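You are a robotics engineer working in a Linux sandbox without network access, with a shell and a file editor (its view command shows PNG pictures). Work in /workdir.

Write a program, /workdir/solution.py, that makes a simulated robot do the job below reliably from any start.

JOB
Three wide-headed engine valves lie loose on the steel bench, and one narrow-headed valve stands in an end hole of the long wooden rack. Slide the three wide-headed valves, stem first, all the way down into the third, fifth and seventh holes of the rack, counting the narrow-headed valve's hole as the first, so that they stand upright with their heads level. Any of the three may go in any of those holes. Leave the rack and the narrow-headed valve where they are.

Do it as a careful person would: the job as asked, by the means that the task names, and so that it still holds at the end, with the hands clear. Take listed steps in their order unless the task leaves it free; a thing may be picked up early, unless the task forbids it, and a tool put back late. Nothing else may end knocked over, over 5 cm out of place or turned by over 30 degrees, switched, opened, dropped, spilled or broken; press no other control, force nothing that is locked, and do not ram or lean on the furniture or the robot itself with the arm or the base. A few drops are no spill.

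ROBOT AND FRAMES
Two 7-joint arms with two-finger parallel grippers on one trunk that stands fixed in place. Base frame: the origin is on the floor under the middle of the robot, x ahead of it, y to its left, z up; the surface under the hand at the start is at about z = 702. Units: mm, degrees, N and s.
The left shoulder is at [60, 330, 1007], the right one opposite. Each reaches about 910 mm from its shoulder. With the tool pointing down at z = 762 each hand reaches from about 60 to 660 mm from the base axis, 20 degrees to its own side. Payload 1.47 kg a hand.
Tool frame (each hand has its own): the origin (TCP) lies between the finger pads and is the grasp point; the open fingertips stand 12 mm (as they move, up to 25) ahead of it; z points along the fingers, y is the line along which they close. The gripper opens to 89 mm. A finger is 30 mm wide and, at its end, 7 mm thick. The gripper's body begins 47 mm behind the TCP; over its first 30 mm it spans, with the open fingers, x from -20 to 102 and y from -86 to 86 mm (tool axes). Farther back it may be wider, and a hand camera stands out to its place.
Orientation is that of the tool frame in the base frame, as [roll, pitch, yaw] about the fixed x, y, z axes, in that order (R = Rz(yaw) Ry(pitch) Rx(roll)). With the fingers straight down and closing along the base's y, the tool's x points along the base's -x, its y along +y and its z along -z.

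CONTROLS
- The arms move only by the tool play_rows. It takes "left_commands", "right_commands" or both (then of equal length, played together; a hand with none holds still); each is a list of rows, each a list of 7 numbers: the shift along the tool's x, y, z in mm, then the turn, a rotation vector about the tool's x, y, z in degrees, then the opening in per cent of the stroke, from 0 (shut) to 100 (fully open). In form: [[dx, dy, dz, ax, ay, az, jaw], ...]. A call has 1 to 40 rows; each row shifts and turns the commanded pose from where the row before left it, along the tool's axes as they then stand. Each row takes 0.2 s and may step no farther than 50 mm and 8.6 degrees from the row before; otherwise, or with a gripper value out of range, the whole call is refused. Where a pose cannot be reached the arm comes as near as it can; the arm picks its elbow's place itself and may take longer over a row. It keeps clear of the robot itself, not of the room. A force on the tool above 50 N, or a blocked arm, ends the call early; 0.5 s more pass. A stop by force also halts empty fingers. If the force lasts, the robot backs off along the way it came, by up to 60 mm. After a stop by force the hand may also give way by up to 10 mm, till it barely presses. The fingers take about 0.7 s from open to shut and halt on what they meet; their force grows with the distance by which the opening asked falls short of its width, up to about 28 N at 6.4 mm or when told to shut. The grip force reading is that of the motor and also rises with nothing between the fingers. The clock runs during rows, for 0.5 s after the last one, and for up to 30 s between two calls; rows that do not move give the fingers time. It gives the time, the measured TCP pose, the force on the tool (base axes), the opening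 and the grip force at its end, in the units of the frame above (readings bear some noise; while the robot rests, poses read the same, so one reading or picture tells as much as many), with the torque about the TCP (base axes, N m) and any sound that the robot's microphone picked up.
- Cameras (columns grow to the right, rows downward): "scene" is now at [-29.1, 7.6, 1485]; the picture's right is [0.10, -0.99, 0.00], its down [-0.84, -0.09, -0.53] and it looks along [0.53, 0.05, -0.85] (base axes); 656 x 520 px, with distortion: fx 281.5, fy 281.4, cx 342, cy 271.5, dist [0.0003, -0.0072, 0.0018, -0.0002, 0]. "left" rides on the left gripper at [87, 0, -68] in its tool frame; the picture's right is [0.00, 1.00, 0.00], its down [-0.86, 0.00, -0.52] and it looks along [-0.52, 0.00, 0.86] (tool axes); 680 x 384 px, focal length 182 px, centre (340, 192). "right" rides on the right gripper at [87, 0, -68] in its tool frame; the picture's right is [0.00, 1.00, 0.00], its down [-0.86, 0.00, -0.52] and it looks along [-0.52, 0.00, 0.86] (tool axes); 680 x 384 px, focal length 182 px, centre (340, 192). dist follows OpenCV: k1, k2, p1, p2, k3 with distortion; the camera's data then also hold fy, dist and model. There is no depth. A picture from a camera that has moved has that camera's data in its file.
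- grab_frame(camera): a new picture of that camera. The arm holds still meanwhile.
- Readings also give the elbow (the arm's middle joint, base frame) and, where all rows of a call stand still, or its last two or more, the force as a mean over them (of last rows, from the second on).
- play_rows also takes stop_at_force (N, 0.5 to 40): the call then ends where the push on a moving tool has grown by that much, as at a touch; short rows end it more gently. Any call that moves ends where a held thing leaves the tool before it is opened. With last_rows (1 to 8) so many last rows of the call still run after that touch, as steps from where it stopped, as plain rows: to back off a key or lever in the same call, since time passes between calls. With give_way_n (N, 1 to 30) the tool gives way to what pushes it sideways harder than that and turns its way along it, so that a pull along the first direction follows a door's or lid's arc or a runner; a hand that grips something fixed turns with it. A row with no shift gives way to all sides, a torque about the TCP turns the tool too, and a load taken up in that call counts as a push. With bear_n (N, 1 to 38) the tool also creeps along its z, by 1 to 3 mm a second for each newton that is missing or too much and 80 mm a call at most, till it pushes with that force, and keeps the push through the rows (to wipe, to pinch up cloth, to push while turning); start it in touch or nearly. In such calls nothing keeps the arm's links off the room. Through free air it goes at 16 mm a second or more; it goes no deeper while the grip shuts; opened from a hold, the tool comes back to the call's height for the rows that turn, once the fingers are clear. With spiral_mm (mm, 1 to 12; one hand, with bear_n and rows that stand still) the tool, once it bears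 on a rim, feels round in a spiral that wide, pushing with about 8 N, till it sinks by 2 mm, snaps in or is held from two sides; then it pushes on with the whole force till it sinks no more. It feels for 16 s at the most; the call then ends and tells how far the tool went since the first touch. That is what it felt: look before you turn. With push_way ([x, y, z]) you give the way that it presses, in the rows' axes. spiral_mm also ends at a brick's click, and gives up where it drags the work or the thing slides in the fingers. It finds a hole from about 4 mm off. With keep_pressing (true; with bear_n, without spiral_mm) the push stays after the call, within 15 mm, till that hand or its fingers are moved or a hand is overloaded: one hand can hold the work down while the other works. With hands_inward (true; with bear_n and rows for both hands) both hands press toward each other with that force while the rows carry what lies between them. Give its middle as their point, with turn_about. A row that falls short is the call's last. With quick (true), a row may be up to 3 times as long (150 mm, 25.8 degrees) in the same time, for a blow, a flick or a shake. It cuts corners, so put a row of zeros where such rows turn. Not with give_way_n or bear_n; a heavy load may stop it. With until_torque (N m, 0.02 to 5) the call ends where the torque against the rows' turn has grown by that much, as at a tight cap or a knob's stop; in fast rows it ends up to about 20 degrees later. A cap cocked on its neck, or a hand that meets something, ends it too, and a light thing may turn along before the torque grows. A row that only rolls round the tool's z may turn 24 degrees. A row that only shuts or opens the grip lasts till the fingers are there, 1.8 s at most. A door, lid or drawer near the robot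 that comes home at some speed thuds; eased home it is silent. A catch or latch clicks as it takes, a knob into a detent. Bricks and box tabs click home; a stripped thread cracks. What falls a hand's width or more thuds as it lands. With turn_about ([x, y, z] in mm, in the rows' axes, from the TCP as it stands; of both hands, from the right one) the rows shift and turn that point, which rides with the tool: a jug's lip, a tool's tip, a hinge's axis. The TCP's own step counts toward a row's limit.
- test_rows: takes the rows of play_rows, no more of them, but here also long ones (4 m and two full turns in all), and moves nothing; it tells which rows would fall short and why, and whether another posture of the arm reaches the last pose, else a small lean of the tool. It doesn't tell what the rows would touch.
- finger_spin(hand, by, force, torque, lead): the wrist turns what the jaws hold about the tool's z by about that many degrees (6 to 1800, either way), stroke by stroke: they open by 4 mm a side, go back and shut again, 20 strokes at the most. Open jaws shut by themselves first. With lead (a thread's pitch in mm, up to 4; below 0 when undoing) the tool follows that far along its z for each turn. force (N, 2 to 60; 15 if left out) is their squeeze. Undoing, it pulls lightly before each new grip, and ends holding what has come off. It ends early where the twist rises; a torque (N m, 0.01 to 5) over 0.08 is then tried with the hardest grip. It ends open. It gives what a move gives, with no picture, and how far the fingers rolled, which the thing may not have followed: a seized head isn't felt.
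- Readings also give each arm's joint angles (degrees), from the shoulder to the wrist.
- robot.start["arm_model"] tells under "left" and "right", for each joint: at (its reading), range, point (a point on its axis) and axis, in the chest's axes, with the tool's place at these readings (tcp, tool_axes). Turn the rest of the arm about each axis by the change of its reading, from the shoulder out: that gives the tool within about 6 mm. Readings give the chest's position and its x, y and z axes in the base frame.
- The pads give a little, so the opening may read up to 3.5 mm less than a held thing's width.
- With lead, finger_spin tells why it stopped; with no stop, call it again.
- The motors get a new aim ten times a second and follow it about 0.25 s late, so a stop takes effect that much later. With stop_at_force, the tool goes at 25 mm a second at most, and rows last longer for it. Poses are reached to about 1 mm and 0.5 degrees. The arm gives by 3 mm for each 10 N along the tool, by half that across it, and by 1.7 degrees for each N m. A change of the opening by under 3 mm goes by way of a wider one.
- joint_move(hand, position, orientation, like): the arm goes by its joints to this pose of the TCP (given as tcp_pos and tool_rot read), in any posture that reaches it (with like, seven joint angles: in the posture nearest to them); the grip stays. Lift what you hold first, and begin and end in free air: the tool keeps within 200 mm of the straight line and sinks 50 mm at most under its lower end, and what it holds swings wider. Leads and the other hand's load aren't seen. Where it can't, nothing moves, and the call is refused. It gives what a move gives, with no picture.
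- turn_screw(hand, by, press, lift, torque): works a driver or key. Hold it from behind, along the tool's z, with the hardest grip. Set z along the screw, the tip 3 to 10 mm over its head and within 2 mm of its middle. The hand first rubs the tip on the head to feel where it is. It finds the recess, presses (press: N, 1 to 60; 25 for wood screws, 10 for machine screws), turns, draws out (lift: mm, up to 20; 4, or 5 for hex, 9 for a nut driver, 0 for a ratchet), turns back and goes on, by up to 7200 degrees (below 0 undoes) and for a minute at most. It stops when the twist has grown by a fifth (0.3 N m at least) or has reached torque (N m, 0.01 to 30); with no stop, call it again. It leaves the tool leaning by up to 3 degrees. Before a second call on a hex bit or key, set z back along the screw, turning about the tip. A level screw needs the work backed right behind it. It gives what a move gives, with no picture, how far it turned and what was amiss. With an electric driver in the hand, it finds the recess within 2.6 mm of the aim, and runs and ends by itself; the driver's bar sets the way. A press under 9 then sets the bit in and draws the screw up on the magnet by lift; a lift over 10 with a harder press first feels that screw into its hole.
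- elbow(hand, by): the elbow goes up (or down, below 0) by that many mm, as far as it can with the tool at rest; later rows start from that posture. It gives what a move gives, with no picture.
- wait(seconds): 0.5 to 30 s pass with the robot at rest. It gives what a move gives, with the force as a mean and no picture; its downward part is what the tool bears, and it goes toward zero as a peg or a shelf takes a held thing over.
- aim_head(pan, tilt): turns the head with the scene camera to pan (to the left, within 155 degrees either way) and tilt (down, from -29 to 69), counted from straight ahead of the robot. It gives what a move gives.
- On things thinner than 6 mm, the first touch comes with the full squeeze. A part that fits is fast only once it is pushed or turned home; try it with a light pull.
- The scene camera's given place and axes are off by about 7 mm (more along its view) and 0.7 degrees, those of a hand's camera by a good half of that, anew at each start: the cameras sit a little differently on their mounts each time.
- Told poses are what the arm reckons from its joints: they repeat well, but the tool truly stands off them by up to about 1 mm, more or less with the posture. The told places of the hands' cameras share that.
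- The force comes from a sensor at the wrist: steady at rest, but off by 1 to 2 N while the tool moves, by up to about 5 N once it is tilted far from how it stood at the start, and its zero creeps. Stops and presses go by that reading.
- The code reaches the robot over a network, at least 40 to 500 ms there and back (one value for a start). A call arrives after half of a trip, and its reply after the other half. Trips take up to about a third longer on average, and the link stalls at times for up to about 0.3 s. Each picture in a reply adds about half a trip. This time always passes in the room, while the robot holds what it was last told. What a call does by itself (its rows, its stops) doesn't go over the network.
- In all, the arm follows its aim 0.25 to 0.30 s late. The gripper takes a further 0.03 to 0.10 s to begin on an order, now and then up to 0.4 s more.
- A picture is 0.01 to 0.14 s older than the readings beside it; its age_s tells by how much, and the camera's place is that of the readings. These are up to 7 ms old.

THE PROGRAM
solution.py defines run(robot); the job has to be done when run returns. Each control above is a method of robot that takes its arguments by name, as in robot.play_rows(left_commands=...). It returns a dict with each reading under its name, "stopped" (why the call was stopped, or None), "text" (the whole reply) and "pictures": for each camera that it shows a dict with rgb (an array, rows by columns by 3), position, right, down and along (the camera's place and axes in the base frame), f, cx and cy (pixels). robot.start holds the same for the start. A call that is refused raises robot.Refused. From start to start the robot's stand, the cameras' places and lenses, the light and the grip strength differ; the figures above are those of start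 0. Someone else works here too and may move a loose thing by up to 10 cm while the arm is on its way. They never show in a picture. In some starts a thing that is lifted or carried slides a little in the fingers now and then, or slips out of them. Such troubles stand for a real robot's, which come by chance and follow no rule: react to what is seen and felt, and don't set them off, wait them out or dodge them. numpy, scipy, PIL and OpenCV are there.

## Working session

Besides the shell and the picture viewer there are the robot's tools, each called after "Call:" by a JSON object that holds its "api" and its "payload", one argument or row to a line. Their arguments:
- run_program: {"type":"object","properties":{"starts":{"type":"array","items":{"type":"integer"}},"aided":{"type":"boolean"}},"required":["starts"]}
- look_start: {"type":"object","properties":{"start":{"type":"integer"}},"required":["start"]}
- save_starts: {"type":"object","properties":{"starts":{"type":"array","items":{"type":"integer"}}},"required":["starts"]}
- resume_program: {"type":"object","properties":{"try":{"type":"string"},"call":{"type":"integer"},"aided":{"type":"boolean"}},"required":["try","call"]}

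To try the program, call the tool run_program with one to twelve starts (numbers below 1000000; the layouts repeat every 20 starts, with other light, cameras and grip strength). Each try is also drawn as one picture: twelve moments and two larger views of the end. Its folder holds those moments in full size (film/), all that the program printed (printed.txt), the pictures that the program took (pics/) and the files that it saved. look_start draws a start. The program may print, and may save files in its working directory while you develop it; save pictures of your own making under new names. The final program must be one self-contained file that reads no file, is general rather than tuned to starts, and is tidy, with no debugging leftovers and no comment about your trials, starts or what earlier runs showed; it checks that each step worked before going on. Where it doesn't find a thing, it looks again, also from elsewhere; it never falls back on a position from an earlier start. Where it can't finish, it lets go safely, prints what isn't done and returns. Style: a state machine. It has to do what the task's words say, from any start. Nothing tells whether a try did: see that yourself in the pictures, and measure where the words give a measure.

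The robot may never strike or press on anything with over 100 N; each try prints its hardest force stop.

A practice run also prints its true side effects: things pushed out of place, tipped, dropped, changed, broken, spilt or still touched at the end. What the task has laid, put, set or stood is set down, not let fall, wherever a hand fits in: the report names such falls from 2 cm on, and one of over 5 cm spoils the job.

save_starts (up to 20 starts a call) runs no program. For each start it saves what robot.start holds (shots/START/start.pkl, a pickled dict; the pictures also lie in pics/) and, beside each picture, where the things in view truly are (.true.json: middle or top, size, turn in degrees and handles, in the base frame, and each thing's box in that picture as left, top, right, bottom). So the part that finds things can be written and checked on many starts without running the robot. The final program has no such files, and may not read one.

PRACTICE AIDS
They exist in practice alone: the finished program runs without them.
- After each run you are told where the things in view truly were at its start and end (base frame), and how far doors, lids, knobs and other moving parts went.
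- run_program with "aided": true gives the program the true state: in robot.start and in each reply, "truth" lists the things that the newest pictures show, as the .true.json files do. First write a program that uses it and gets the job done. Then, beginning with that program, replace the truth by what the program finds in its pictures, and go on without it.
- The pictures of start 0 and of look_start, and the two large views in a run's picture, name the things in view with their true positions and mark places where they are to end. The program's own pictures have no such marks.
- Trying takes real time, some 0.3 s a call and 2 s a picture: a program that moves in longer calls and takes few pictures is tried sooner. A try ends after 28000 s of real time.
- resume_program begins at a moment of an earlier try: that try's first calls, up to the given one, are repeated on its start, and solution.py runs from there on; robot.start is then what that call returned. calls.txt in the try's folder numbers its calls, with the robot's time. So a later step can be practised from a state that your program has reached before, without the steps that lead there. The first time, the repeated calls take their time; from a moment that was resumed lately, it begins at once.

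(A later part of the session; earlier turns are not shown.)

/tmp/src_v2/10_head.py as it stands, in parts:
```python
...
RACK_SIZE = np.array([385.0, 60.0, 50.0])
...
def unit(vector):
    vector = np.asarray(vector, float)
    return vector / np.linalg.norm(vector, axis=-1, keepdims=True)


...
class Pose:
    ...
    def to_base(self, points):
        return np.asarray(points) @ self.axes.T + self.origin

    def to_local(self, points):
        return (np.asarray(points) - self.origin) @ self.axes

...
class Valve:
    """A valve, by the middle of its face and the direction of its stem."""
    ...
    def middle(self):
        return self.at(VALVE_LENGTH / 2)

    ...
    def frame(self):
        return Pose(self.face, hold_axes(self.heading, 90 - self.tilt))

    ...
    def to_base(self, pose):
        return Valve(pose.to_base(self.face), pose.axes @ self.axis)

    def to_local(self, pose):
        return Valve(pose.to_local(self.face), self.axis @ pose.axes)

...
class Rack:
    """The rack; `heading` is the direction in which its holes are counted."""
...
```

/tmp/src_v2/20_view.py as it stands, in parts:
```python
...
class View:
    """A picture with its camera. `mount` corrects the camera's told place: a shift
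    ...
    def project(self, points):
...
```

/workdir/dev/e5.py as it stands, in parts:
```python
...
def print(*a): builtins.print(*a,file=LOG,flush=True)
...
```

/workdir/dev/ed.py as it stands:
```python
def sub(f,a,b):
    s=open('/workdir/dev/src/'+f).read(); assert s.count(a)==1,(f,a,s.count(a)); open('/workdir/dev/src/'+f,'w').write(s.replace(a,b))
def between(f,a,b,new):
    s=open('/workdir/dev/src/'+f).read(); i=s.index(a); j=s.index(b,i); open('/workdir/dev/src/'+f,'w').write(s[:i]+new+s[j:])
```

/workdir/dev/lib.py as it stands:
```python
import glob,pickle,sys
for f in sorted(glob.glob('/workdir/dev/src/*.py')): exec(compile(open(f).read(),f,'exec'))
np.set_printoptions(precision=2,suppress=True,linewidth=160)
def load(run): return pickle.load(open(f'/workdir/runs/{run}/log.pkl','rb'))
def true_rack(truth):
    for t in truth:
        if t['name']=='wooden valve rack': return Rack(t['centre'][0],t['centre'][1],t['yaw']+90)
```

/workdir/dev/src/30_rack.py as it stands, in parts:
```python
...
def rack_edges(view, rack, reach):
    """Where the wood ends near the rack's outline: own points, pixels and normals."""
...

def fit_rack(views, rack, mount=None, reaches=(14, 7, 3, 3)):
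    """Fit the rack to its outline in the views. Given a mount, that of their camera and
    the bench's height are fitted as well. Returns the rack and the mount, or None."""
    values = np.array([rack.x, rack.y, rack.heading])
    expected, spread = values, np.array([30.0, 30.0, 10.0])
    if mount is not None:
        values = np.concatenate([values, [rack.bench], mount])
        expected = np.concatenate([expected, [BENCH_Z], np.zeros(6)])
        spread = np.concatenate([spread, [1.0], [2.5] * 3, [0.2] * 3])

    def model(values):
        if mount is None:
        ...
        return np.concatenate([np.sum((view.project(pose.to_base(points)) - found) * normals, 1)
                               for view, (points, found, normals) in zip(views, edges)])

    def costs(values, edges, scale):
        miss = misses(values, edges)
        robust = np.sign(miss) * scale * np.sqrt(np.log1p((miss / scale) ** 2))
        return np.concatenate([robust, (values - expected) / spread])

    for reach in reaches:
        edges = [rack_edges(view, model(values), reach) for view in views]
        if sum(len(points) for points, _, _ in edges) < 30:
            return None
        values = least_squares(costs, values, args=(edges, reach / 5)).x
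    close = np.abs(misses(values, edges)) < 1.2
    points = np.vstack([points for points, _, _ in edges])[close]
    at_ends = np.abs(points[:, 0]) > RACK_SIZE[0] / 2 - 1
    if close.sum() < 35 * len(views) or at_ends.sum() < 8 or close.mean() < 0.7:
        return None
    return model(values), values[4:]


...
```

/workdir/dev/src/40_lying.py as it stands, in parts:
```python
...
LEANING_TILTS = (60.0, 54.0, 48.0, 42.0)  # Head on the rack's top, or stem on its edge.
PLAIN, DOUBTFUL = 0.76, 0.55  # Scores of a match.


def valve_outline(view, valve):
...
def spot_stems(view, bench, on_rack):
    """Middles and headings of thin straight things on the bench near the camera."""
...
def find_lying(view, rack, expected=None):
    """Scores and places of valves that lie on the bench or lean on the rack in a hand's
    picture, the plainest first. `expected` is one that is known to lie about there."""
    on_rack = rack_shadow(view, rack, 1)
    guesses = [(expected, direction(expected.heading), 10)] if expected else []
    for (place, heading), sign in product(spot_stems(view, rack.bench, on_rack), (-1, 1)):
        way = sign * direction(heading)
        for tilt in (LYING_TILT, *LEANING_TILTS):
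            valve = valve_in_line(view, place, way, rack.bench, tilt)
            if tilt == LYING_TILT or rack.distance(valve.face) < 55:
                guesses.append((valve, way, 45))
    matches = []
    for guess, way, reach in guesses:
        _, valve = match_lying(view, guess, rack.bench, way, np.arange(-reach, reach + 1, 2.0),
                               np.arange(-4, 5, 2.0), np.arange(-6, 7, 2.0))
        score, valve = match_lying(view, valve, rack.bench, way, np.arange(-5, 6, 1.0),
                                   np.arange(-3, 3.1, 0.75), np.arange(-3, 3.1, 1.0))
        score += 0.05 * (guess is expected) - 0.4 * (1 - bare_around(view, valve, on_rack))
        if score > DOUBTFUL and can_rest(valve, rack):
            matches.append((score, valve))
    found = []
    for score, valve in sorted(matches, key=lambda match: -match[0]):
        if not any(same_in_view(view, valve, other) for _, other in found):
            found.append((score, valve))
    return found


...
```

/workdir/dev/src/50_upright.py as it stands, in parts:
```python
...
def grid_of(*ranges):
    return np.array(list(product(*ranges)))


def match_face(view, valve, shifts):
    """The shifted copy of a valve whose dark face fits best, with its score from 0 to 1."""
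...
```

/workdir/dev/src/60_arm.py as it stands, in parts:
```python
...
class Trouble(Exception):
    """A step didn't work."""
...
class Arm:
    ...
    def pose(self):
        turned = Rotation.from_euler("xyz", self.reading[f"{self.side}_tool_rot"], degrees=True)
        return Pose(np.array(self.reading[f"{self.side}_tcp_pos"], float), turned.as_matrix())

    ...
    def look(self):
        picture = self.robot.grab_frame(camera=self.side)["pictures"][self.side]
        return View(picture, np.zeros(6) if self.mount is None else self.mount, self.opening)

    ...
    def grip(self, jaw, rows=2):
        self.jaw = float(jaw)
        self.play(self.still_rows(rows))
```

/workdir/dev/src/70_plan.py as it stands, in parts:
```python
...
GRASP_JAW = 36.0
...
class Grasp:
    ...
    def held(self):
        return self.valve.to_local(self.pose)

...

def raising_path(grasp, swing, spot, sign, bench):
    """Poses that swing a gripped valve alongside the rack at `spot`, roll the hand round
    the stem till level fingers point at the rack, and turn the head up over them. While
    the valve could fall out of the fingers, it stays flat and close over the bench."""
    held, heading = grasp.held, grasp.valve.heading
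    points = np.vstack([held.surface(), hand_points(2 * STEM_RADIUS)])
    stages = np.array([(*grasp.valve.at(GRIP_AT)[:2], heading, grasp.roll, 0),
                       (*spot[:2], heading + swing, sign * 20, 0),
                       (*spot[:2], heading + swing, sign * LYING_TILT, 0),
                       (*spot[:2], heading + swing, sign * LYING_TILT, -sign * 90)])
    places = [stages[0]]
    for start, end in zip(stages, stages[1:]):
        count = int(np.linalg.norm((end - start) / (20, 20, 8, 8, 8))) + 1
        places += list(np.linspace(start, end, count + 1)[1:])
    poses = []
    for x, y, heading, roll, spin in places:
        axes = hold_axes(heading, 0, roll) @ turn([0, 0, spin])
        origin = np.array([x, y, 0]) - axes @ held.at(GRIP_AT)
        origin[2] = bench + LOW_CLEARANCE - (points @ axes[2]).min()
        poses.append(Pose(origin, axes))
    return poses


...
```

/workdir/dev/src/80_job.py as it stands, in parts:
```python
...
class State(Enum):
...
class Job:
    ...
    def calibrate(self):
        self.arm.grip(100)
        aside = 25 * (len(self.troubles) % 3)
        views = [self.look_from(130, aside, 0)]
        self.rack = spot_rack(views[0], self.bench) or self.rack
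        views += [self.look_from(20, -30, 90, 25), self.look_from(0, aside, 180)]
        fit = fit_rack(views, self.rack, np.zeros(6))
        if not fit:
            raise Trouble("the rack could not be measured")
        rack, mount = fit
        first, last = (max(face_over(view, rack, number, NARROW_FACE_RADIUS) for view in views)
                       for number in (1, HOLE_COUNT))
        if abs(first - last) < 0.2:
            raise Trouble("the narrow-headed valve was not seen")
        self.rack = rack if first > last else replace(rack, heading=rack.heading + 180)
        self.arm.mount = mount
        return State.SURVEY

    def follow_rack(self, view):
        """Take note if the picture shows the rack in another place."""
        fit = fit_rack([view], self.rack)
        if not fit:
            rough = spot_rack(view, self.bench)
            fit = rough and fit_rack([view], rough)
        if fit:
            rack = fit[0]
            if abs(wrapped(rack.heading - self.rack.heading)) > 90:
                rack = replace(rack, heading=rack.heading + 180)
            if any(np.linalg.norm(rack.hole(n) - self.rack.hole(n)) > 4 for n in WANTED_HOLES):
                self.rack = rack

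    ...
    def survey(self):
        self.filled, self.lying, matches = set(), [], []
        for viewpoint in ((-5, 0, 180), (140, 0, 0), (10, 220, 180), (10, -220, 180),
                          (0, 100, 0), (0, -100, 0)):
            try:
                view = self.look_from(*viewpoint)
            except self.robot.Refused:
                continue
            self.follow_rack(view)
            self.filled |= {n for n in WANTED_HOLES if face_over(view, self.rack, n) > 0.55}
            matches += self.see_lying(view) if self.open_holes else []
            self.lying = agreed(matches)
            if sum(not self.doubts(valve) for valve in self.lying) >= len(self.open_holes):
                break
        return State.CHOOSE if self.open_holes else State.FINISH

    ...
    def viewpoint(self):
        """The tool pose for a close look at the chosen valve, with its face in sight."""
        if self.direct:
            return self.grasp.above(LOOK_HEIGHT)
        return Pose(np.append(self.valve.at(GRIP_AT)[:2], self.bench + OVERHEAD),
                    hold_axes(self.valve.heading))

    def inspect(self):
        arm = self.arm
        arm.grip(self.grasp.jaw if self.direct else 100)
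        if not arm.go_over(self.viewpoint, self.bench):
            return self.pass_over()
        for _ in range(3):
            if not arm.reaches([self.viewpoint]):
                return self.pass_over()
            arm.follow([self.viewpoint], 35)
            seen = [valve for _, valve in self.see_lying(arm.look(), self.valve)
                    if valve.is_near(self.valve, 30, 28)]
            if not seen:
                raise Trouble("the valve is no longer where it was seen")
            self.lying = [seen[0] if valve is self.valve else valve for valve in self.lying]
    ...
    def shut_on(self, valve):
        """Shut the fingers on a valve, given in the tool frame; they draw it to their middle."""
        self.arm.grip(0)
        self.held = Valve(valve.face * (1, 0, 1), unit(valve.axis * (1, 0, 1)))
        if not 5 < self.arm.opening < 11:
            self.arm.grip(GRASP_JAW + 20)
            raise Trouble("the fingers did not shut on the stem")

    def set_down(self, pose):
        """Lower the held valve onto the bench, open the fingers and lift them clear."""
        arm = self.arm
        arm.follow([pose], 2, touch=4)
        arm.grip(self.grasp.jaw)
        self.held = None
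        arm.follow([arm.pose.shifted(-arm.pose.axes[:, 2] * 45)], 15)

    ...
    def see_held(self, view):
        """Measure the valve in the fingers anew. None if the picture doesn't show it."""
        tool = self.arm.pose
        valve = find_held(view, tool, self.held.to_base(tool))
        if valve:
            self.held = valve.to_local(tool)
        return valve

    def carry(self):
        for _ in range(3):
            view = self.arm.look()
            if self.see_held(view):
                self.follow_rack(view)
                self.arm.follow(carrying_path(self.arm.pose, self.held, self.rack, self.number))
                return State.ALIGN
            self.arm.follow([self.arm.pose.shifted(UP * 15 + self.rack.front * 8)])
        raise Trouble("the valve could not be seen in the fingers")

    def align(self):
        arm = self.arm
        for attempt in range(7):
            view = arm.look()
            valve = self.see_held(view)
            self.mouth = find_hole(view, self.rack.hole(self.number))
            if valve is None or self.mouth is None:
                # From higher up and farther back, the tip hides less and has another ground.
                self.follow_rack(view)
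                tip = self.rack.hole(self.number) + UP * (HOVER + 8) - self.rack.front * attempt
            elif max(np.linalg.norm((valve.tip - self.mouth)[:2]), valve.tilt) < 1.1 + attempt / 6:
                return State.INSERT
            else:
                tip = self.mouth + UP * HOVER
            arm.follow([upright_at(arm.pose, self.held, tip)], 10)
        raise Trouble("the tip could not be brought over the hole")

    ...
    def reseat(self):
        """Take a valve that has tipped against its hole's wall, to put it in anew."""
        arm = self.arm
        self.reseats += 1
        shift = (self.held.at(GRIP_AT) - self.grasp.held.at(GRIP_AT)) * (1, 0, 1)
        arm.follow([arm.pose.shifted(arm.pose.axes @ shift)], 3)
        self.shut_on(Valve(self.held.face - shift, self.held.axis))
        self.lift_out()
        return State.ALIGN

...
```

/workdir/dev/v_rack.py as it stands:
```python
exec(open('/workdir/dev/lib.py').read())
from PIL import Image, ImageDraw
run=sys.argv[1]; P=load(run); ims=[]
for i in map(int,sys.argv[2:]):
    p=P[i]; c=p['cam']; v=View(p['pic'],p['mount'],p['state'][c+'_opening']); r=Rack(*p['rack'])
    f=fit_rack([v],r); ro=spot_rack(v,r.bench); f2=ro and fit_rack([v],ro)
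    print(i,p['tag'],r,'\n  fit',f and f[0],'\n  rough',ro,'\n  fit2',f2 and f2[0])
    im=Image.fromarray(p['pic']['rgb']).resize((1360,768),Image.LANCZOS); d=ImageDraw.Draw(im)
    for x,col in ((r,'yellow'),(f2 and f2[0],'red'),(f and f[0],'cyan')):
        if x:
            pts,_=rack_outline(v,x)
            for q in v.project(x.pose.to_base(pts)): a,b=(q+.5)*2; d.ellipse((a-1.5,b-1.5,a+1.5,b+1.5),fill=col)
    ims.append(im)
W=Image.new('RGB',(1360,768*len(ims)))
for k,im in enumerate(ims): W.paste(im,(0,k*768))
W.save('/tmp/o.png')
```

View /tmp/o.png

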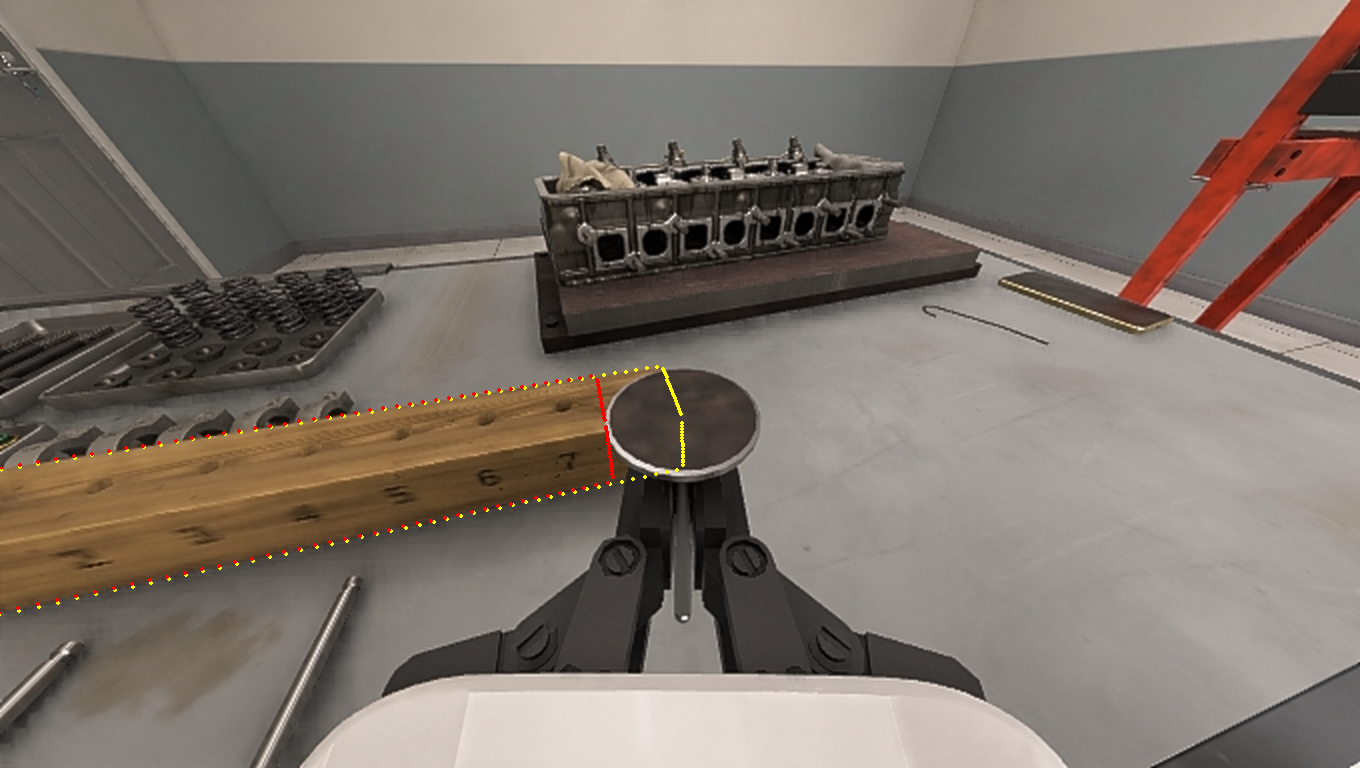

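```bash
cd /workdir && grep -v "^[0-9]* recover\|REFUSED\|take>\|carry>\|align>INS\|turn_upright\|stop: \|INDUCED" runs/019_start1/log.txt | cut -c1-150 | head -70; cat > /tmp/ends.py <<'E'
exec(open('/workdir/dev/lib.py').read())
import os,collections
S=[s for s in pickle.load(open('/workdir/dev/loose.pkl','rb')) if s['tag']=='survey']
R=collections.defaultdict(list)
for s in S[::2]:
    v=View(s['pic'],s['mount'],s['opening']); rack=Rack(*s['rack']); f=fit_rack([v],rack)
    key=tuple((np.round((np.array(s['pic']['position'][:2])-(rack.x,rack.y))/50)*50).astype(int))
    if not f: R[key].append(None); continue
    pts,found,n=rack_edges(v,f[0],3); close=np.abs(np.sum((v.project(f[0].pose.to_base(pts))-found)*n,1))<1.2; x=pts[close,0]
    R[key].append(int(min((x>191.5).sum(),(x<-191.5).sum())))
for k,r in R.items(): print(k,r)
E
python3 /tmp/ends.py
```

```text
11 locate>CALIBRATE p0-0 cpu0 
24 calibrate>SURVEY p1-3 cpu1 right rack 530.6 48.4 270.2 701.7 mount [-1.   2.1 -1.4 -0.2 -0.1 -0.3]
26 survey>CHOOSE p4-4 cpu3 filled [] lying [406.   46.5]h2 [405.7 168.4]h2 [406.4 -72.5]h4
38 inspect>PLAN p5-5 cpu1 [403.5 168.5] h2 t83 direct roll 0 jaw 36.0 hole 3 true [404.0, 167.0, 714.0] t83
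80 survey>CHOOSE p7-7 cpu3 filled [] lying [406.1  45.9]h2 [405.6 -73.1]h3 [485.7 178.2]h-82
91 inspect>PLAN p8-8 cpu3 [487.5 179.2] h-82 t83 INDIRECT HEAD roll -28 jaw 36.0 hole 3 true [487.0, 177.0, 714.0] t83
119 move_into_open>SURVEY p9-8 cpu0 
124 survey>CHOOSE p9-9 cpu3 filled [] lying [406.4  46.9]h2 [408.1 189.8]h-81 [406.6 -72.4]h3
134 inspect>PLAN p10-10 cpu2 [410.2 189.8] h-81 t83 direct roll 0 jaw 36.0 hole 3 true [408.0, 188.0, 714.0] t83
177 survey>CHOOSE p12-12 cpu4 filled [] lying [405.5  46.6]h3 [406.1 -73.1]h3 [481.7 180.6]h-85
189 inspect>PLAN p13-13 cpu3 [483.3 182.3] h-85 t83 INDIRECT HEAD roll -15 jaw 36.0 hole 3 true [482.0, 180.0, 714.0] t83
218 move_into_open>SURVEY p14-13 cpu0 
223 survey>CHOOSE p14-14 cpu4 filled [] lying [405.1 189. ]h-86 [405.5  47.4]h3 [406.  -71.9]h4
234 inspect>PLAN p15-15 cpu2 [407.3 189.1] h-86 t83 direct roll 0 jaw 36.0 hole 3 true [406.0, 188.0, 714.0] t83
262 insert>RELEASE p20-20 cpu0 face [34.8  1.   4.4] tip [-95.3   0.3  19.8] mid [528.9 118.4 776.3] tilt 0.5 true [530.0, 119.0, 776.0] t1 J [  84   
270 release>SURVEY p21-21 cpu0 true [531.0, 120.0, 775.0] t0
274 survey>CHOOSE p22-22 cpu4 filled [3] lying [406.1  46.6]h2 [406.4 -72.6]h3
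287 inspect>PLAN p23-23 cpu2 [403.6  48.7] h2 t83 direct roll 0 jaw 36.0 hole 5 true [404.0, 47.0, 714.0] t83
361 survey>CHOOSE p25-28 cpu20 filled [3] lying [405.2 -72.2]h2 [486.9  51.1]h-79
375 inspect>PLAN p29-29 cpu3 [487.7  56.6] h-83 t83 INDIRECT HEAD roll -28 jaw 36.0 hole 5 true [487.0, 54.0, 714.0] t83
404 move_into_open>SURVEY p30-29 cpu0 
409 survey>CHOOSE p30-30 cpu4 filled [3] lying [409.9  67.4]h-82 [405.6 -72.2]h3
420 inspect>PLAN p31-31 cpu2 [410.6  69.4] h-83 t83 direct roll 0 jaw 36.0 hole 5 true [409.0, 68.0, 714.0] t83
474 survey>CHOOSE p33-34 cpu10 filled [3] lying [406.5 -72.6]h3 [488.   73.7]h-83
487 inspect>PLAN p35-35 cpu4 [486.9  79.8] h-80 t83 INDIRECT HEAD roll -15 jaw 36.0 hole 5 true [486.0, 77.0, 714.0] t83
516 move_into_open>SURVEY p36-35 cpu0 
521 survey>CHOOSE p36-36 cpu4 filled [3] lying [405.8  66.7]h-79 [406.8 -72.3]h3
532 inspect>PLAN p37-37 cpu2 [405.6  68.3] h-80 t83 direct roll 0 jaw 36.0 hole 5 true [404.0, 67.0, 714.0] t83
560 insert>RELEASE p42-42 cpu0 face [35.   0.7  5.5] tip [-95.1   1.1  20.4] mid [528.2  22.8 776.4] tilt 0.3 true [530.0, 24.0, 776.0] t0 J [   7   4
568 release>SURVEY p43-43 cpu0 true [530.0, 25.0, 775.0] t0
572 survey>CHOOSE p44-44 cpu5 filled [3, 5] lying [405.8 -72.5]h4
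582 choose>CALIBRATE p45-44 cpu0 
595 calibrate>SURVEY p45-47 cpu1 left rack 530.6 47.0 269.8 702.0 mount [ 1.2  6.7 -3.2 -0.2  0.1  0.1]
598 survey>CHOOSE p48-48 cpu5 filled [3, 5] lying [405.8 -71.7]h3
610 inspect>PLAN p49-49 cpu2 [403.5 -72.7] h2 t83 direct roll 0 jaw 36.0 hole 7 true [404.0, -73.0, 714.0] t83
672 survey>CHOOSE p51-53 cpu12 filled [3, 5] lying [486.5 -68.9]h82
684 inspect>PLAN p54-54 cpu3 [486.7 -71.7] h81 t83 INDIRECT HEAD roll 15 jaw 36.0 hole 7 true [487.0, -69.0, 714.0] t83
712 move_into_open>SURVEY p55-54 cpu0 
716 survey>CHOOSE p55-55 cpu4 filled [3, 5] lying [404.4 -50.3]h78
726 inspect>PLAN p56-56 cpu2 [401.8 -50.6] h78 t83 direct roll 0 jaw 36.0 hole 7 true [402.0, -50.0, 714.0] t83
753 insert>RELEASE p61-61 cpu0 face [35.1  1.2  5.7] tip [-95.    0.   20.2] mid [528.1 -73.  775.8] tilt 0.4 true [530.0, -72.0, 776.0] t0 J [  17   
762 release>SURVEY p62-62 cpu0 true [530.0, -72.0, 775.0] t0
766 survey>FINISH p63-63 cpu0 filled [3, 5, 7] lying 
(np.int64(-50), np.int64(0)) [33, 20, 20, 20, 20]
(np.int64(-100), np.int64(0)) [33, 33, 33, 33]
(np.int64(-50), np.int64(200)) [26]
(np.int64(0), np.int64(0)) [18, 1, 18, 1, 17, 1, 17, 18, 1, 1, 0, 1, 0, 18, 17, 17, 18, 18, 17, 17, 18, 17, 17, 18, 17, 18, 2, 2, 2, 18, 18, 2, 2, 2, 2, 2, 2, 17, 17, 18, 0, 0, 18, 1, 2, 2, 2]
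(np.int64(-150), np.int64(0)) [34, 34, 34, 33, 34, 33, 33, 34, 34, 35, 35, 35, 33, 34, 34]
(np.int64(0), np.int64(-200)) [1, 1, 10, 1, 1, 1, 4, 17, 17, 17, 17, 17, 17, 1, 17]
(np.int64(0), np.int64(200)) [15, 0, 20, 19, 16, 16, 16, 0, 0, 15, 15, 15, 16, 15, 15, 16]
(np.int64(0), np.int64(100)) [3, 4, 3, 4, 4, 4, 3, 4, 3, 3, 3, 3, 3, 3, 3, 3]
(np.int64(0), np.int64(-100)) [17, 17, 18, 18, 18, 18, 18, 18]
```

```bash
cd /workdir/dev && python3 - <<'E'
exec(open('/workdir/dev/ed.py').read())
sub('30_rack.py','''def fit_rack(views, rack, mount=None, reaches=(14, 7, 3, 3)):
    """Fit the rack to its outline in the views. Given a mount, that of their camera and
    the bench's height are fitted as well. Returns the rack and the mount, or None."""
''','''def fit_rack(views, rack, ends, mount=None):
    """Fit the rack to its outline in the views, which must show so many of its ends. Given
    a mount, that of their camera and the bench's height are fitted as well. Returns the
    rack and the mount, or None."""
''')
sub('30_rack.py','for reach in reaches:','for reach in (14, 7, 3, 3):')
sub('30_rack.py','''    at_ends = np.abs(points[:, 0]) > RACK_SIZE[0] / 2 - 1
    if close.sum() < 35 * len(views) or at_ends.sum() < 8 or close.mean() < 0.7:
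''','''    ends_seen = sum(np.sum(side * points[:, 0] > RACK_SIZE[0] / 2 - 1) >= 8 for side in (-1, 1))
    if close.sum() < 35 * len(views) or ends_seen < ends or close.mean() < 0.7:
''')
sub('80_job.py','fit_rack(views, self.rack, np.zeros(6))','fit_rack(views, self.rack, ends=2, mount=np.zeros(6))')
sub('80_job.py','''        """Take note if the picture shows the rack in another place."""
        fit = fit_rack([view], self.rack)
''','''        """Take note if a picture from above shows the rack in another place."""
        fit = fit_rack([view], self.rack, ends=1)
''')
sub('80_job.py','fit = rough and fit_rack([view], rough)','fit = rough and fit_rack([view], rough, ends=2)')
sub('80_job.py','''            view = self.arm.look()
            if self.see_held(view):
                self.follow_rack(view)
''','''            if self.see_held(self.arm.look()):
''')
sub('80_job.py','''                self.follow_rack(view)
                tip = self.rack.hole''','''                tip = self.rack.hole''')
sub('40_lying.py','''PLAIN, DOUBTFUL = 0.76, 0.55  # Scores of a match.
''','''PLAIN, DOUBTFUL = 0.76, 0.55  # Scores of a match.
WORKING_RANGE = 450.0  # From the rack's middle.
''')
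sub('40_lying.py','''    for (place, heading), sign in product(spot_stems(view, rack.bench, on_rack), (-1, 1)):
''','''    stems = [(place, heading) for place, heading in spot_stems(view, rack.bench, on_rack)
             if np.linalg.norm(place - rack.pose.origin) < WORKING_RANGE]
    for (place, heading), sign in product(stems, (-1, 1)):
''')
between('80_job.py','        if self.direct:\n            shifts = grid_of','    def set_down(','''        if self.direct:
            shifts = grid_of(np.arange(-8, 8.1), np.arange(-8, 8.1), np.arange(-3, 3.1))
            score, valve = match_face(arm.look(), valve, shifts @ grasp.pose.axes.T)
            if score < 0.45:
                raise Trouble("the valve is not between the fingers")
            self.held = between_fingers(valve.to_local(arm.pose))
        self.shut_fingers()
        self.misses = self.reseats = 0
        self.lying = [other for other in self.lying if other is not self.valve]
        return State.RAISE if self.direct else State.MOVE

    def shut_fingers(self):
        self.arm.grip(0)
        if not 5 < self.arm.opening < 11:
            self.arm.grip(GRASP_JAW + 20)
            raise Trouble("the fingers did not shut on the valve")

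''')
sub('80_job.py','''        self.shut_on(Valve(self.held.face - shift, self.held.axis))
''','''        self.held = between_fingers(Valve(self.held.face - shift, self.held.axis))
        self.shut_fingers()
''')
sub('70_plan.py','''def raising_path(''','''def between_fingers(valve):
    """Where shutting fingers draw a valve that is given in the tool frame."""
    return Valve(valve.face * (1, 0, 1), unit(valve.axis * (1, 0, 1)))


def raising_path(''')
E
sed -i 's/fit_rack(\[v\],r)/fit_rack([v],r,1)/; s/fit_rack(\[v\],ro)/fit_rack([v],ro,2)/' v_rack.py
grep -h "turn_upright>" ../runs/019_start*/log.txt | cut -c1-100
./build.sh dev
```

```text
249 turn_upright>CARRY p17-16 cpu0  J [  96   47  -24  108 -104   57  159]
547 turn_upright>CARRY p39-38 cpu0  J [  23   45   48  136 -137   98  151]
741 turn_upright>CARRY p58-57 cpu0  J [  24   41   45  139 -136   96  154]
280 turn_upright>CARRY p19-18 cpu0  J [  78   43    5  111 -110   76  154]
376 turn_upright>CARRY p31-30 cpu0  J [  42   32   35  145 -123   94  164]
826 turn_upright>CARRY p68-67 cpu0  J [   5   65   63  149 -153  120  139]
1618 ../solution.py
```

Call:
{"api": "run_program", "payload": {
  "starts": [100,101,102,103,104,105]
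}}

```text
start 100: the program ran to its end; ended at 359 s after 218 calls; force stops 0; side effects: none; picture: runs/020_start100/film.png
truly, at the start (base frame, mm): inlet valve middle [354.0, 67.0, 714.0], turned -64.0 degrees; rack hole 3 top [480.0, 20.0, 710.0], turned 180.0 degrees; inlet valve middle [354.0, -53.0, 714.0], turned -64.0 degrees; rack hole 5 top [480.0, -76.0, 710.0], turned 180.0 degrees; inlet valve middle [354.0, -173.0, 714.0], turned -64.0 degrees; rack hole 7 top [480.0, -172.0, 710.0], turned 180.0 degrees; exhaust valve middle [480.0, 116.0, 775.0], turned 180.0 degrees; wooden valve rack middle [480.0, -52.0, 727.0], turned 180.0 degrees; cam bearing cap middle [567.0, 67.0, 713.0], turned 179.0 degrees; cam bearing cap middle [563.0, 109.0, 713.0], turned 179.0 degrees; cam bearing cap middle [565.0, 25.0, 713.0], turned 180.0 degrees; cam bearing cap middle [568.0, 151.0, 713.0], turned -179.0 degrees; cam bearing cap middle [565.0, 193.0, 713.0], turned -178.0 degrees; valve stem seal middle [534.0, 246.0, 712.0], turned 180.0 degrees; valve stem seal middle [565.0, 246.0, 712.0], turned 180.0 degrees; spring retainer middle [670.0, 92.0, 710.0], turned 180.0 degrees
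truly, at the end (base frame, mm): inlet valve middle [481.0, 20.0, 775.0], turned -147.0 degrees; rack hole 3 top [480.0, 20.0, 710.0], turned 180.0 degrees; inlet valve middle [479.0, -76.0, 775.0], turned 117.0 degrees; rack hole 5 top [480.0, -76.0, 710.0], turned 180.0 degrees; inlet valve middle [480.0, -173.0, 775.0], turned 94.0 degrees; rack hole 7 top [480.0, -172.0, 710.0], turned 180.0 degrees; exhaust valve middle [480.0, 116.0, 775.0], turned 180.0 degrees; wooden valve rack middle [480.0, -52.0, 727.0], turned 180.0 degrees; wire brush middle [530.0, 475.0, 722.0], turned -90.0 degrees; cam bearing cap middle [565.0, 25.0, 713.0], turned 180.0 degrees; cam bearing cap middle [567.0, 67.0, 713.0], turned 179.0 degrees; cam bearing cap middle [563.0, 109.0, 713.0], turned 179.0 degrees; valve stem seal middle [534.0, 294.0, 712.0], turned 180.0 degrees; paint brush middle [600.0, 480.0, 710.0], turned -88.0 degrees; valve stem seal middle [565.0, 294.0, 712.0], turned 180.0 degrees; valve stem seal middle [549.0, 270.0, 712.0], turned 180.0 degrees
truly, parts that move: fourth valve guide slides from 0 (shut) to 1 (open) mm: 0 at the start, 0 to 0 on the way, 0 at the end; fifth valve guide slides from 0 (shut) to 1 (open) mm: 0 at the start, 0 to 0 on the way, 0 at the end; third valve guide slides from 0 (shut) to 1 (open) mm: 0 at the start, 0 to 0 on the way, 0 at the end; second valve guide slides from 0 (shut) to 1 (open) mm: 0 at the start, 0 to 0 on the way, 0 at the end
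Done: the three wide-headed valves stand in holes 3, 5 and 7.

start 101: the program ran to its end; ended at 587 s after 333 calls; force stops 0; side effects: none; picture: runs/020_start101/film.png
truly, at the start (base frame, mm): inlet valve middle [404.0, 167.0, 714.0], turned -64.0 degrees; rack hole 3 top [530.0, 120.0, 710.0], turned 180.0 degrees; inlet valve middle [404.0, 47.0, 714.0], turned -64.0 degrees; rack hole 5 top [530.0, 24.0, 710.0], turned 180.0 degrees; inlet valve middle [404.0, -73.0, 714.0], turned -64.0 degrees; rack hole 7 top [530.0, -72.0, 710.0], turned 180.0 degrees; exhaust valve middle [530.0, 216.0, 775.0], turned 180.0 degrees; cream rag middle [802.0, -121.0, 838.0], its own corners [[813.0, -70.0, 820.0], [744.0, -95.0, 843.0], [789.0, -161.0, 815.0], [851.0, -125.0, 834.0]], 53% lying open; second valve guide middle [832.0, -169.0, 839.0], slid to 0.0 (shut 0.0, open 1.0); wooden valve rack middle [530.0, 48.0, 727.0], turned 180.0 degrees; third valve guide middle [837.0, -218.0, 839.0], slid to 0.0 (shut 0.0, open 1.0); fourth valve guide middle [843.0, -266.0, 839.0], slid to 0.0 (shut 0.0, open 1.0); cam bearing cap middle [613.0, 209.0, 713.0], turned 179.0 degrees; cam bearing cap middle [617.0, 167.0, 713.0], turned 179.0 degrees; cam bearing cap middle [615.0, 125.0, 713.0], turned 180.0 degrees; cam bearing cap middle [618.0, 251.0, 713.0], turned -179.0 degrees
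truly, at the end (base frame, mm): inlet valve middle [531.0, 119.0, 775.0], turned -143.0 degrees; rack hole 3 top [530.0, 120.0, 710.0], turned 180.0 degrees; inlet valve middle [531.0, 23.0, 775.0], turned -146.0 degrees; rack hole 5 top [530.0, 24.0, 710.0], turned 180.0 degrees; inlet valve middle [530.0, -73.0, 775.0], turned 145.0 degrees; rack hole 7 top [530.0, -72.0, 710.0], turned 180.0 degrees; exhaust valve middle [530.0, 216.0, 775.0], turned 180.0 degrees; wooden valve rack middle [530.0, 48.0, 727.0], turned 180.0 degrees; cam bearing cap middle [615.0, 125.0, 713.0], turned 180.0 degrees; cam bearing cap middle [617.0, 167.0, 713.0], turned 179.0 degrees; cam bearing cap middle [613.0, 209.0, 713.0], turned 179.0 degrees; cam bearing cap middle [618.0, 251.0, 713.0], turned -179.0 degrees; wire hook middle [610.0, -525.0, 704.0], turned -155.0 degrees; cam bearing cap middle [616.0, 293.0, 713.0], turned -178.0 degrees; spring retainer middle [720.0, 192.0, 710.0], turned 180.0 degrees; cream rag middle [802.0, -121.0, 838.0], its own corners [[813.0, -70.0, 820.0], [744.0, -95.0, 843.0], [789.0, -161.0, 815.0], [851.0, -125.0, 834.0]], 53% lying open
truly, parts that move: second valve guide slides from 0 (shut) to 1 (open) mm: 0 at the start, 0 to 0 on the way, 0 at the end; third valve guide slides from 0 (shut) to 1 (open) mm: 0 at the start, 0 to 0 on the way, 0 at the end; fourth valve guide slides from 0 (shut) to 1 (open) mm: 0 at the start, 0 to 0 on the way, 0 at the end
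Done: the three wide-headed valves stand in holes 3, 5 and 7.

start 102: the program ran to its end; ended at 316 s after 147 calls; force stops 0; side effects: none; picture: runs/020_start102/film.png
truly, at the start (base frame, mm): inlet valve middle [354.0, 117.0, 714.0], turned -64.0 degrees; rack hole 3 top [480.0, 70.0, 710.0], turned 180.0 degrees; inlet valve middle [354.0, -3.0, 714.0], turned -64.0 degrees; rack hole 5 top [480.0, -26.0, 710.0], turned 180.0 degrees; inlet valve middle [354.0, -123.0, 714.0], turned -64.0 degrees; rack hole 7 top [480.0, -122.0, 710.0], turned 180.0 degrees; exhaust valve middle [480.0, 166.0, 775.0], turned 180.0 degrees; cam bearing cap middle [568.0, 201.0, 713.0], turned -179.0 degrees; cam bearing cap middle [563.0, 159.0, 713.0], turned 179.0 degrees; cam bearing cap middle [566.0, 243.0, 713.0], turned -178.0 degrees; cam bearing cap middle [567.0, 117.0, 713.0], turned 179.0 degrees; valve stem seal middle [534.0, 296.0, 712.0], turned 180.0 degrees; valve stem seal middle [565.0, 296.0, 712.0], turned 180.0 degrees; cam bearing cap middle [565.0, 75.0, 713.0], turned 180.0 degrees; valve stem seal middle [549.0, 320.0, 712.0], turned 180.0 degrees; valve stem seal middle [596.0, 296.0, 712.0], turned 180.0 degrees
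truly, at the end (base frame, mm): inlet valve middle [480.0, 70.0, 775.0], turned -143.0 degrees; rack hole 3 top [480.0, 70.0, 710.0], turned 180.0 degrees; inlet valve middle [479.0, -27.0, 775.0], turned 147.0 degrees; rack hole 5 top [480.0, -26.0, 710.0], turned 180.0 degrees; inlet valve middle [481.0, -123.0, 775.0], turned 146.0 degrees; rack hole 7 top [480.0, -122.0, 710.0], turned 180.0 degrees; exhaust valve middle [480.0, 166.0, 775.0], turned 180.0 degrees; wooden valve rack middle [480.0, -2.0, 727.0], turned 180.0 degrees; cam bearing cap middle [565.0, 75.0, 713.0], turned 180.0 degrees; cam bearing cap middle [567.0, 117.0, 713.0], turned 179.0 degrees; cam bearing cap middle [563.0, 159.0, 713.0], turned 179.0 degrees; cam bearing cap middle [568.0, 201.0, 713.0], turned -179.0 degrees; wire hook middle [560.0, -575.0, 704.0], turned -155.0 degrees; cam bearing cap middle [566.0, 243.0, 713.0], turned -178.0 degrees; spring retainer middle [670.0, 142.0, 710.0], turned 180.0 degrees; cream rag middle [752.0, -171.0, 838.0], its own corners [[763.0, -120.0, 820.0], [694.0, -145.0, 843.0], [739.0, -211.0, 815.0], [801.0, -175.0, 834.0]], 53% lying open
truly, parts that move: third valve guide slides from 0 (shut) to 1 (open) mm: 0 at the start, 0 to 0 on the way, 0 at the end; second valve guide slides from 0 (shut) to 1 (open) mm: 0 at the start, 0 to 0 on the way, 0 at the end; fourth valve guide slides from 0 (shut) to 1 (open) mm: 0 at the start, 0 to 0 on the way, 0 at the end; sixth valve guide slides from 0 (shut) to 1 (open) mm: 0 at the start, 0 to 0 on the way, 0 at the end
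Done: the three wide-headed valves stand in holes 3, 5 and 7.

start 103: the program ran to its end; ended at 221 s after 131 calls; force stops 0; side effects: none; picture: runs/020_start103/film.png
truly, at the start (base frame, mm): inlet valve middle [354.0, 67.0, 714.0], turned -64.0 degrees; rack hole 3 top [480.0, 20.0, 710.0], turned 180.0 degrees; inlet valve middle [354.0, -53.0, 714.0], turned -64.0 degrees; rack hole 5 top [480.0, -76.0, 710.0], turned 180.0 degrees; inlet valve middle [354.0, -173.0, 714.0], turned -64.0 degrees; rack hole 7 top [480.0, -172.0, 710.0], turned 180.0 degrees; exhaust valve middle [480.0, 116.0, 775.0], turned 180.0 degrees; cream rag middle [752.0, -221.0, 838.0], its own corners [[763.0, -170.0, 820.0], [694.0, -195.0, 843.0], [739.0, -261.0, 815.0], [801.0, -225.0, 834.0]], 53% lying open; wooden valve rack middle [480.0, -52.0, 727.0], turned 180.0 degrees; second valve guide middle [782.0, -269.0, 839.0], slid to 0.0 (shut 0.0, open 1.0); third valve guide middle [787.0, -318.0, 839.0], slid to 0.0 (shut 0.0, open 1.0); cam bearing cap middle [563.0, 109.0, 713.0], turned 179.0 degrees; cam bearing cap middle [568.0, 151.0, 713.0], turned -179.0 degrees; fourth valve guide middle [793.0, -366.0, 839.0], slid to 0.0 (shut 0.0, open 1.0); cam bearing cap middle [565.0, 193.0, 713.0], turned -178.0 degrees; cam bearing cap middle [567.0, 67.0, 713.0], turned 179.0 degrees
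truly, at the end (base frame, mm): inlet valve middle [481.0, 20.0, 775.0], turned -179.0 degrees; rack hole 3 top [480.0, 20.0, 710.0], turned 180.0 degrees; inlet valve middle [480.0, -77.0, 775.0], turned 147.0 degrees; rack hole 5 top [480.0, -76.0, 710.0], turned 180.0 degrees; inlet valve middle [480.0, -173.0, 775.0], turned 147.0 degrees; rack hole 7 top [480.0, -172.0, 710.0], turned 180.0 degrees; exhaust valve middle [480.0, 116.0, 775.0], turned 180.0 degrees; wooden valve rack middle [480.0, -52.0, 727.0], turned 180.0 degrees; wire brush middle [530.0, 475.0, 722.0], turned -90.0 degrees; cam bearing cap middle [565.0, 25.0, 713.0], turned 180.0 degrees; cam bearing cap middle [567.0, 67.0, 713.0], turned 179.0 degrees; cam bearing cap middle [563.0, 109.0, 713.0], turned 179.0 degrees; valve stem seal middle [534.0, 294.0, 712.0], turned 180.0 degrees; paint brush middle [600.0, 480.0, 710.0], turned -88.0 degrees; valve stem seal middle [565.0, 294.0, 712.0], turned 180.0 degrees; valve stem seal middle [549.0, 270.0, 712.0], turned 180.0 degrees
truly, parts that move: second valve guide slides from 0 (shut) to 1 (open) mm: 0 at the start, 0 to 0 on the way, 0 at the end; third valve guide slides from 0 (shut) to 1 (open) mm: 0 at the start, 0 to 0 on the way, 0 at the end; fourth valve guide slides from 0 (shut) to 1 (open) mm: 0 at the start, 0 to 0 on the way, 0 at the end; fifth valve guide slides from 0 (shut) to 1 (open) mm: 0 at the start, 0 to 0 on the way, 0 at the end; sixth valve guide slides from 0 (shut) to 1 (open) mm: 0 at the start, 0 to 0 on the way, 0 at the end
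Done: the three wide-headed valves stand in holes 3, 5 and 7.

start 104: the program ran to its end; ended at 270 s after 163 calls; force stops 0; side effects: none; picture: runs/020_start104/film.png
truly, at the start (base frame, mm): inlet valve middle [404.0, 167.0, 714.0], turned -64.0 degrees; rack hole 3 top [530.0, 120.0, 710.0], turned 180.0 degrees; inlet valve middle [404.0, 47.0, 714.0], turned -64.0 degrees; rack hole 5 top [530.0, 24.0, 710.0], turned 180.0 degrees; inlet valve middle [404.0, -73.0, 714.0], turned -64.0 degrees; rack hole 7 top [530.0, -72.0, 710.0], turned 180.0 degrees; cream rag middle [802.0, -121.0, 838.0], its own corners [[813.0, -70.0, 820.0], [744.0, -95.0, 843.0], [789.0, -161.0, 815.0], [851.0, -125.0, 834.0]], 53% lying open; second valve guide middle [832.0, -169.0, 839.0], slid to 0.0 (shut 0.0, open 1.0); third valve guide middle [837.0, -218.0, 839.0], slid to 0.0 (shut 0.0, open 1.0); exhaust valve middle [530.0, 216.0, 775.0], turned 180.0 degrees; fourth valve guide middle [843.0, -266.0, 839.0], slid to 0.0 (shut 0.0, open 1.0); fifth valve guide middle [848.0, -315.0, 839.0], slid to 0.0 (shut 0.0, open 1.0); cylinder head middle [854.0, -285.0, 806.0], turned -174.0 degrees; sixth valve guide middle [853.0, -364.0, 839.0], slid to 0.0 (shut 0.0, open 1.0); wooden valve rack middle [530.0, 48.0, 727.0], turned 180.0 degrees; seventh valve guide middle [858.0, -412.0, 839.0], slid to 0.0 (shut 0.0, open 1.0)
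truly, at the end (base frame, mm): inlet valve middle [531.0, 120.0, 775.0], turned 178.0 degrees; rack hole 3 top [530.0, 120.0, 710.0], turned 180.0 degrees; inlet valve middle [531.0, 23.0, 775.0], turned 179.0 degrees; rack hole 5 top [530.0, 24.0, 710.0], turned 180.0 degrees; inlet valve middle [529.0, -72.0, 775.0], turned 148.0 degrees; rack hole 7 top [530.0, -72.0, 710.0], turned 180.0 degrees; exhaust valve middle [530.0, 216.0, 775.0], turned 180.0 degrees; wooden valve rack middle [530.0, 48.0, 727.0], turned 180.0 degrees; cam bearing cap middle [615.0, 125.0, 713.0], turned 180.0 degrees; cam bearing cap middle [617.0, 167.0, 713.0], turned 179.0 degrees; cam bearing cap middle [613.0, 209.0, 713.0], turned 179.0 degrees; cam bearing cap middle [618.0, 251.0, 713.0], turned -179.0 degrees; wire hook middle [610.0, -525.0, 704.0], turned -155.0 degrees; cam bearing cap middle [616.0, 293.0, 713.0], turned -178.0 degrees; spring retainer middle [720.0, 192.0, 710.0], turned 180.0 degrees; cream rag middle [802.0, -121.0, 838.0], its own corners [[813.0, -70.0, 820.0], [744.0, -95.0, 843.0], [789.0, -161.0, 815.0], [851.0, -125.0, 834.0]], 53% lying open
truly, parts that move: second valve guide slides from 0 (shut) to 1 (open) mm: 0 at the start, 0 to 0 on the way, 0 at the end; third valve guide slides from 0 (shut) to 1 (open) mm: 0 at the start, 0 to 0 on the way, 0 at the end; fourth valve guide slides from 0 (shut) to 1 (open) mm: 0 at the start, 0 to 0 on the way, 0 at the end; fifth valve guide slides from 0 (shut) to 1 (open) mm: 0 at the start, 0 to 0 on the way, 0 at the end; sixth valve guide slides from 0 (shut) to 1 (open) mm: 0 at the start, 0 to 0 on the way, 0 at the end; seventh valve guide slides from 0 (shut) to 1 (open) mm: 0 at the start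, 0 to 0 on the way, 0 at the end
Done: the three wide-headed valves stand in holes 3, 5 and 7.

start 105: the program ran to its end; ended at 433 s after 225 calls; force stops 0; side effects: none; picture: runs/020_start105/film.png
truly, at the start (base frame, mm): inlet valve middle [354.0, 117.0, 714.0], turned -64.0 degrees; rack hole 3 top [480.0, 70.0, 710.0], turned 180.0 degrees; inlet valve middle [354.0, -3.0, 714.0], turned -64.0 degrees; rack hole 5 top [480.0, -26.0, 710.0], turned 180.0 degrees; inlet valve middle [354.0, -123.0, 714.0], turned -64.0 degrees; rack hole 7 top [480.0, -122.0, 710.0], turned 180.0 degrees; exhaust valve middle [480.0, 166.0, 775.0], turned 180.0 degrees; cam bearing cap middle [568.0, 201.0, 713.0], turned -179.0 degrees; cam bearing cap middle [566.0, 243.0, 713.0], turned -178.0 degrees; cam bearing cap middle [563.0, 159.0, 713.0], turned 179.0 degrees; valve stem seal middle [534.0, 296.0, 712.0], turned 180.0 degrees; cam bearing cap middle [567.0, 117.0, 713.0], turned 179.0 degrees; valve stem seal middle [565.0, 296.0, 712.0], turned 180.0 degrees; valve stem seal middle [596.0, 296.0, 712.0], turned 180.0 degrees; valve stem seal middle [549.0, 320.0, 712.0], turned 180.0 degrees; valve stem seal middle [581.0, 320.0, 712.0], turned 180.0 degrees
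truly, at the end (base frame, mm): inlet valve middle [469.0, 107.0, 756.0], turned 98.0 degrees; rack hole 3 top [480.0, 70.0, 710.0], turned 180.0 degrees; inlet valve middle [480.0, -27.0, 775.0], turned 148.0 degrees; rack hole 5 top [480.0, -26.0, 710.0], turned 180.0 degrees; inlet valve middle [480.0, -123.0, 775.0], turned 134.0 degrees; rack hole 7 top [480.0, -122.0, 710.0], turned 180.0 degrees; exhaust valve middle [480.0, 166.0, 775.0], turned 180.0 degrees; cam bearing cap middle [567.0, 117.0, 713.0], turned 179.0 degrees; cam bearing cap middle [565.0, 75.0, 713.0], turned 180.0 degrees; cam bearing cap middle [563.0, 159.0, 713.0], turned 179.0 degrees; cam bearing cap middle [568.0, 201.0, 713.0], turned -179.0 degrees; wooden valve rack middle [480.0, -2.0, 727.0], turned 180.0 degrees; spring retainer middle [670.0, 142.0, 710.0], turned 180.0 degrees; spring retainer middle [668.0, 187.0, 710.0], turned 180.0 degrees; cam bearing cap middle [566.0, 243.0, 713.0], turned -178.0 degrees; spring retainer middle [710.0, 141.0, 710.0], turned 180.0 degrees
truly, parts that move: second valve guide slides from 0 (shut) to 1 (open) mm: 0 at the start, 0 to 0 on the way, 0 at the end; third valve guide slides from 0 (shut) to 1 (open) mm: 0 at the start, 0 to 0 on the way, 0 at the end; fourth valve guide slides from 0 (shut) to 1 (open) mm: 0 at the start, 0 to 0 on the way, 0 at the end; fifth valve guide slides from 0 (shut) to 1 (open) mm: 0 at the start, 0 to 0 on the way, 0 at the end; sixth valve guide slides from 0 (shut) to 1 (open) mm: 0 at the start, 0 to 0 on the way, 0 at the end
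Not done: no valve stands in hole 3; no loose valve was found that a hand can take.
```

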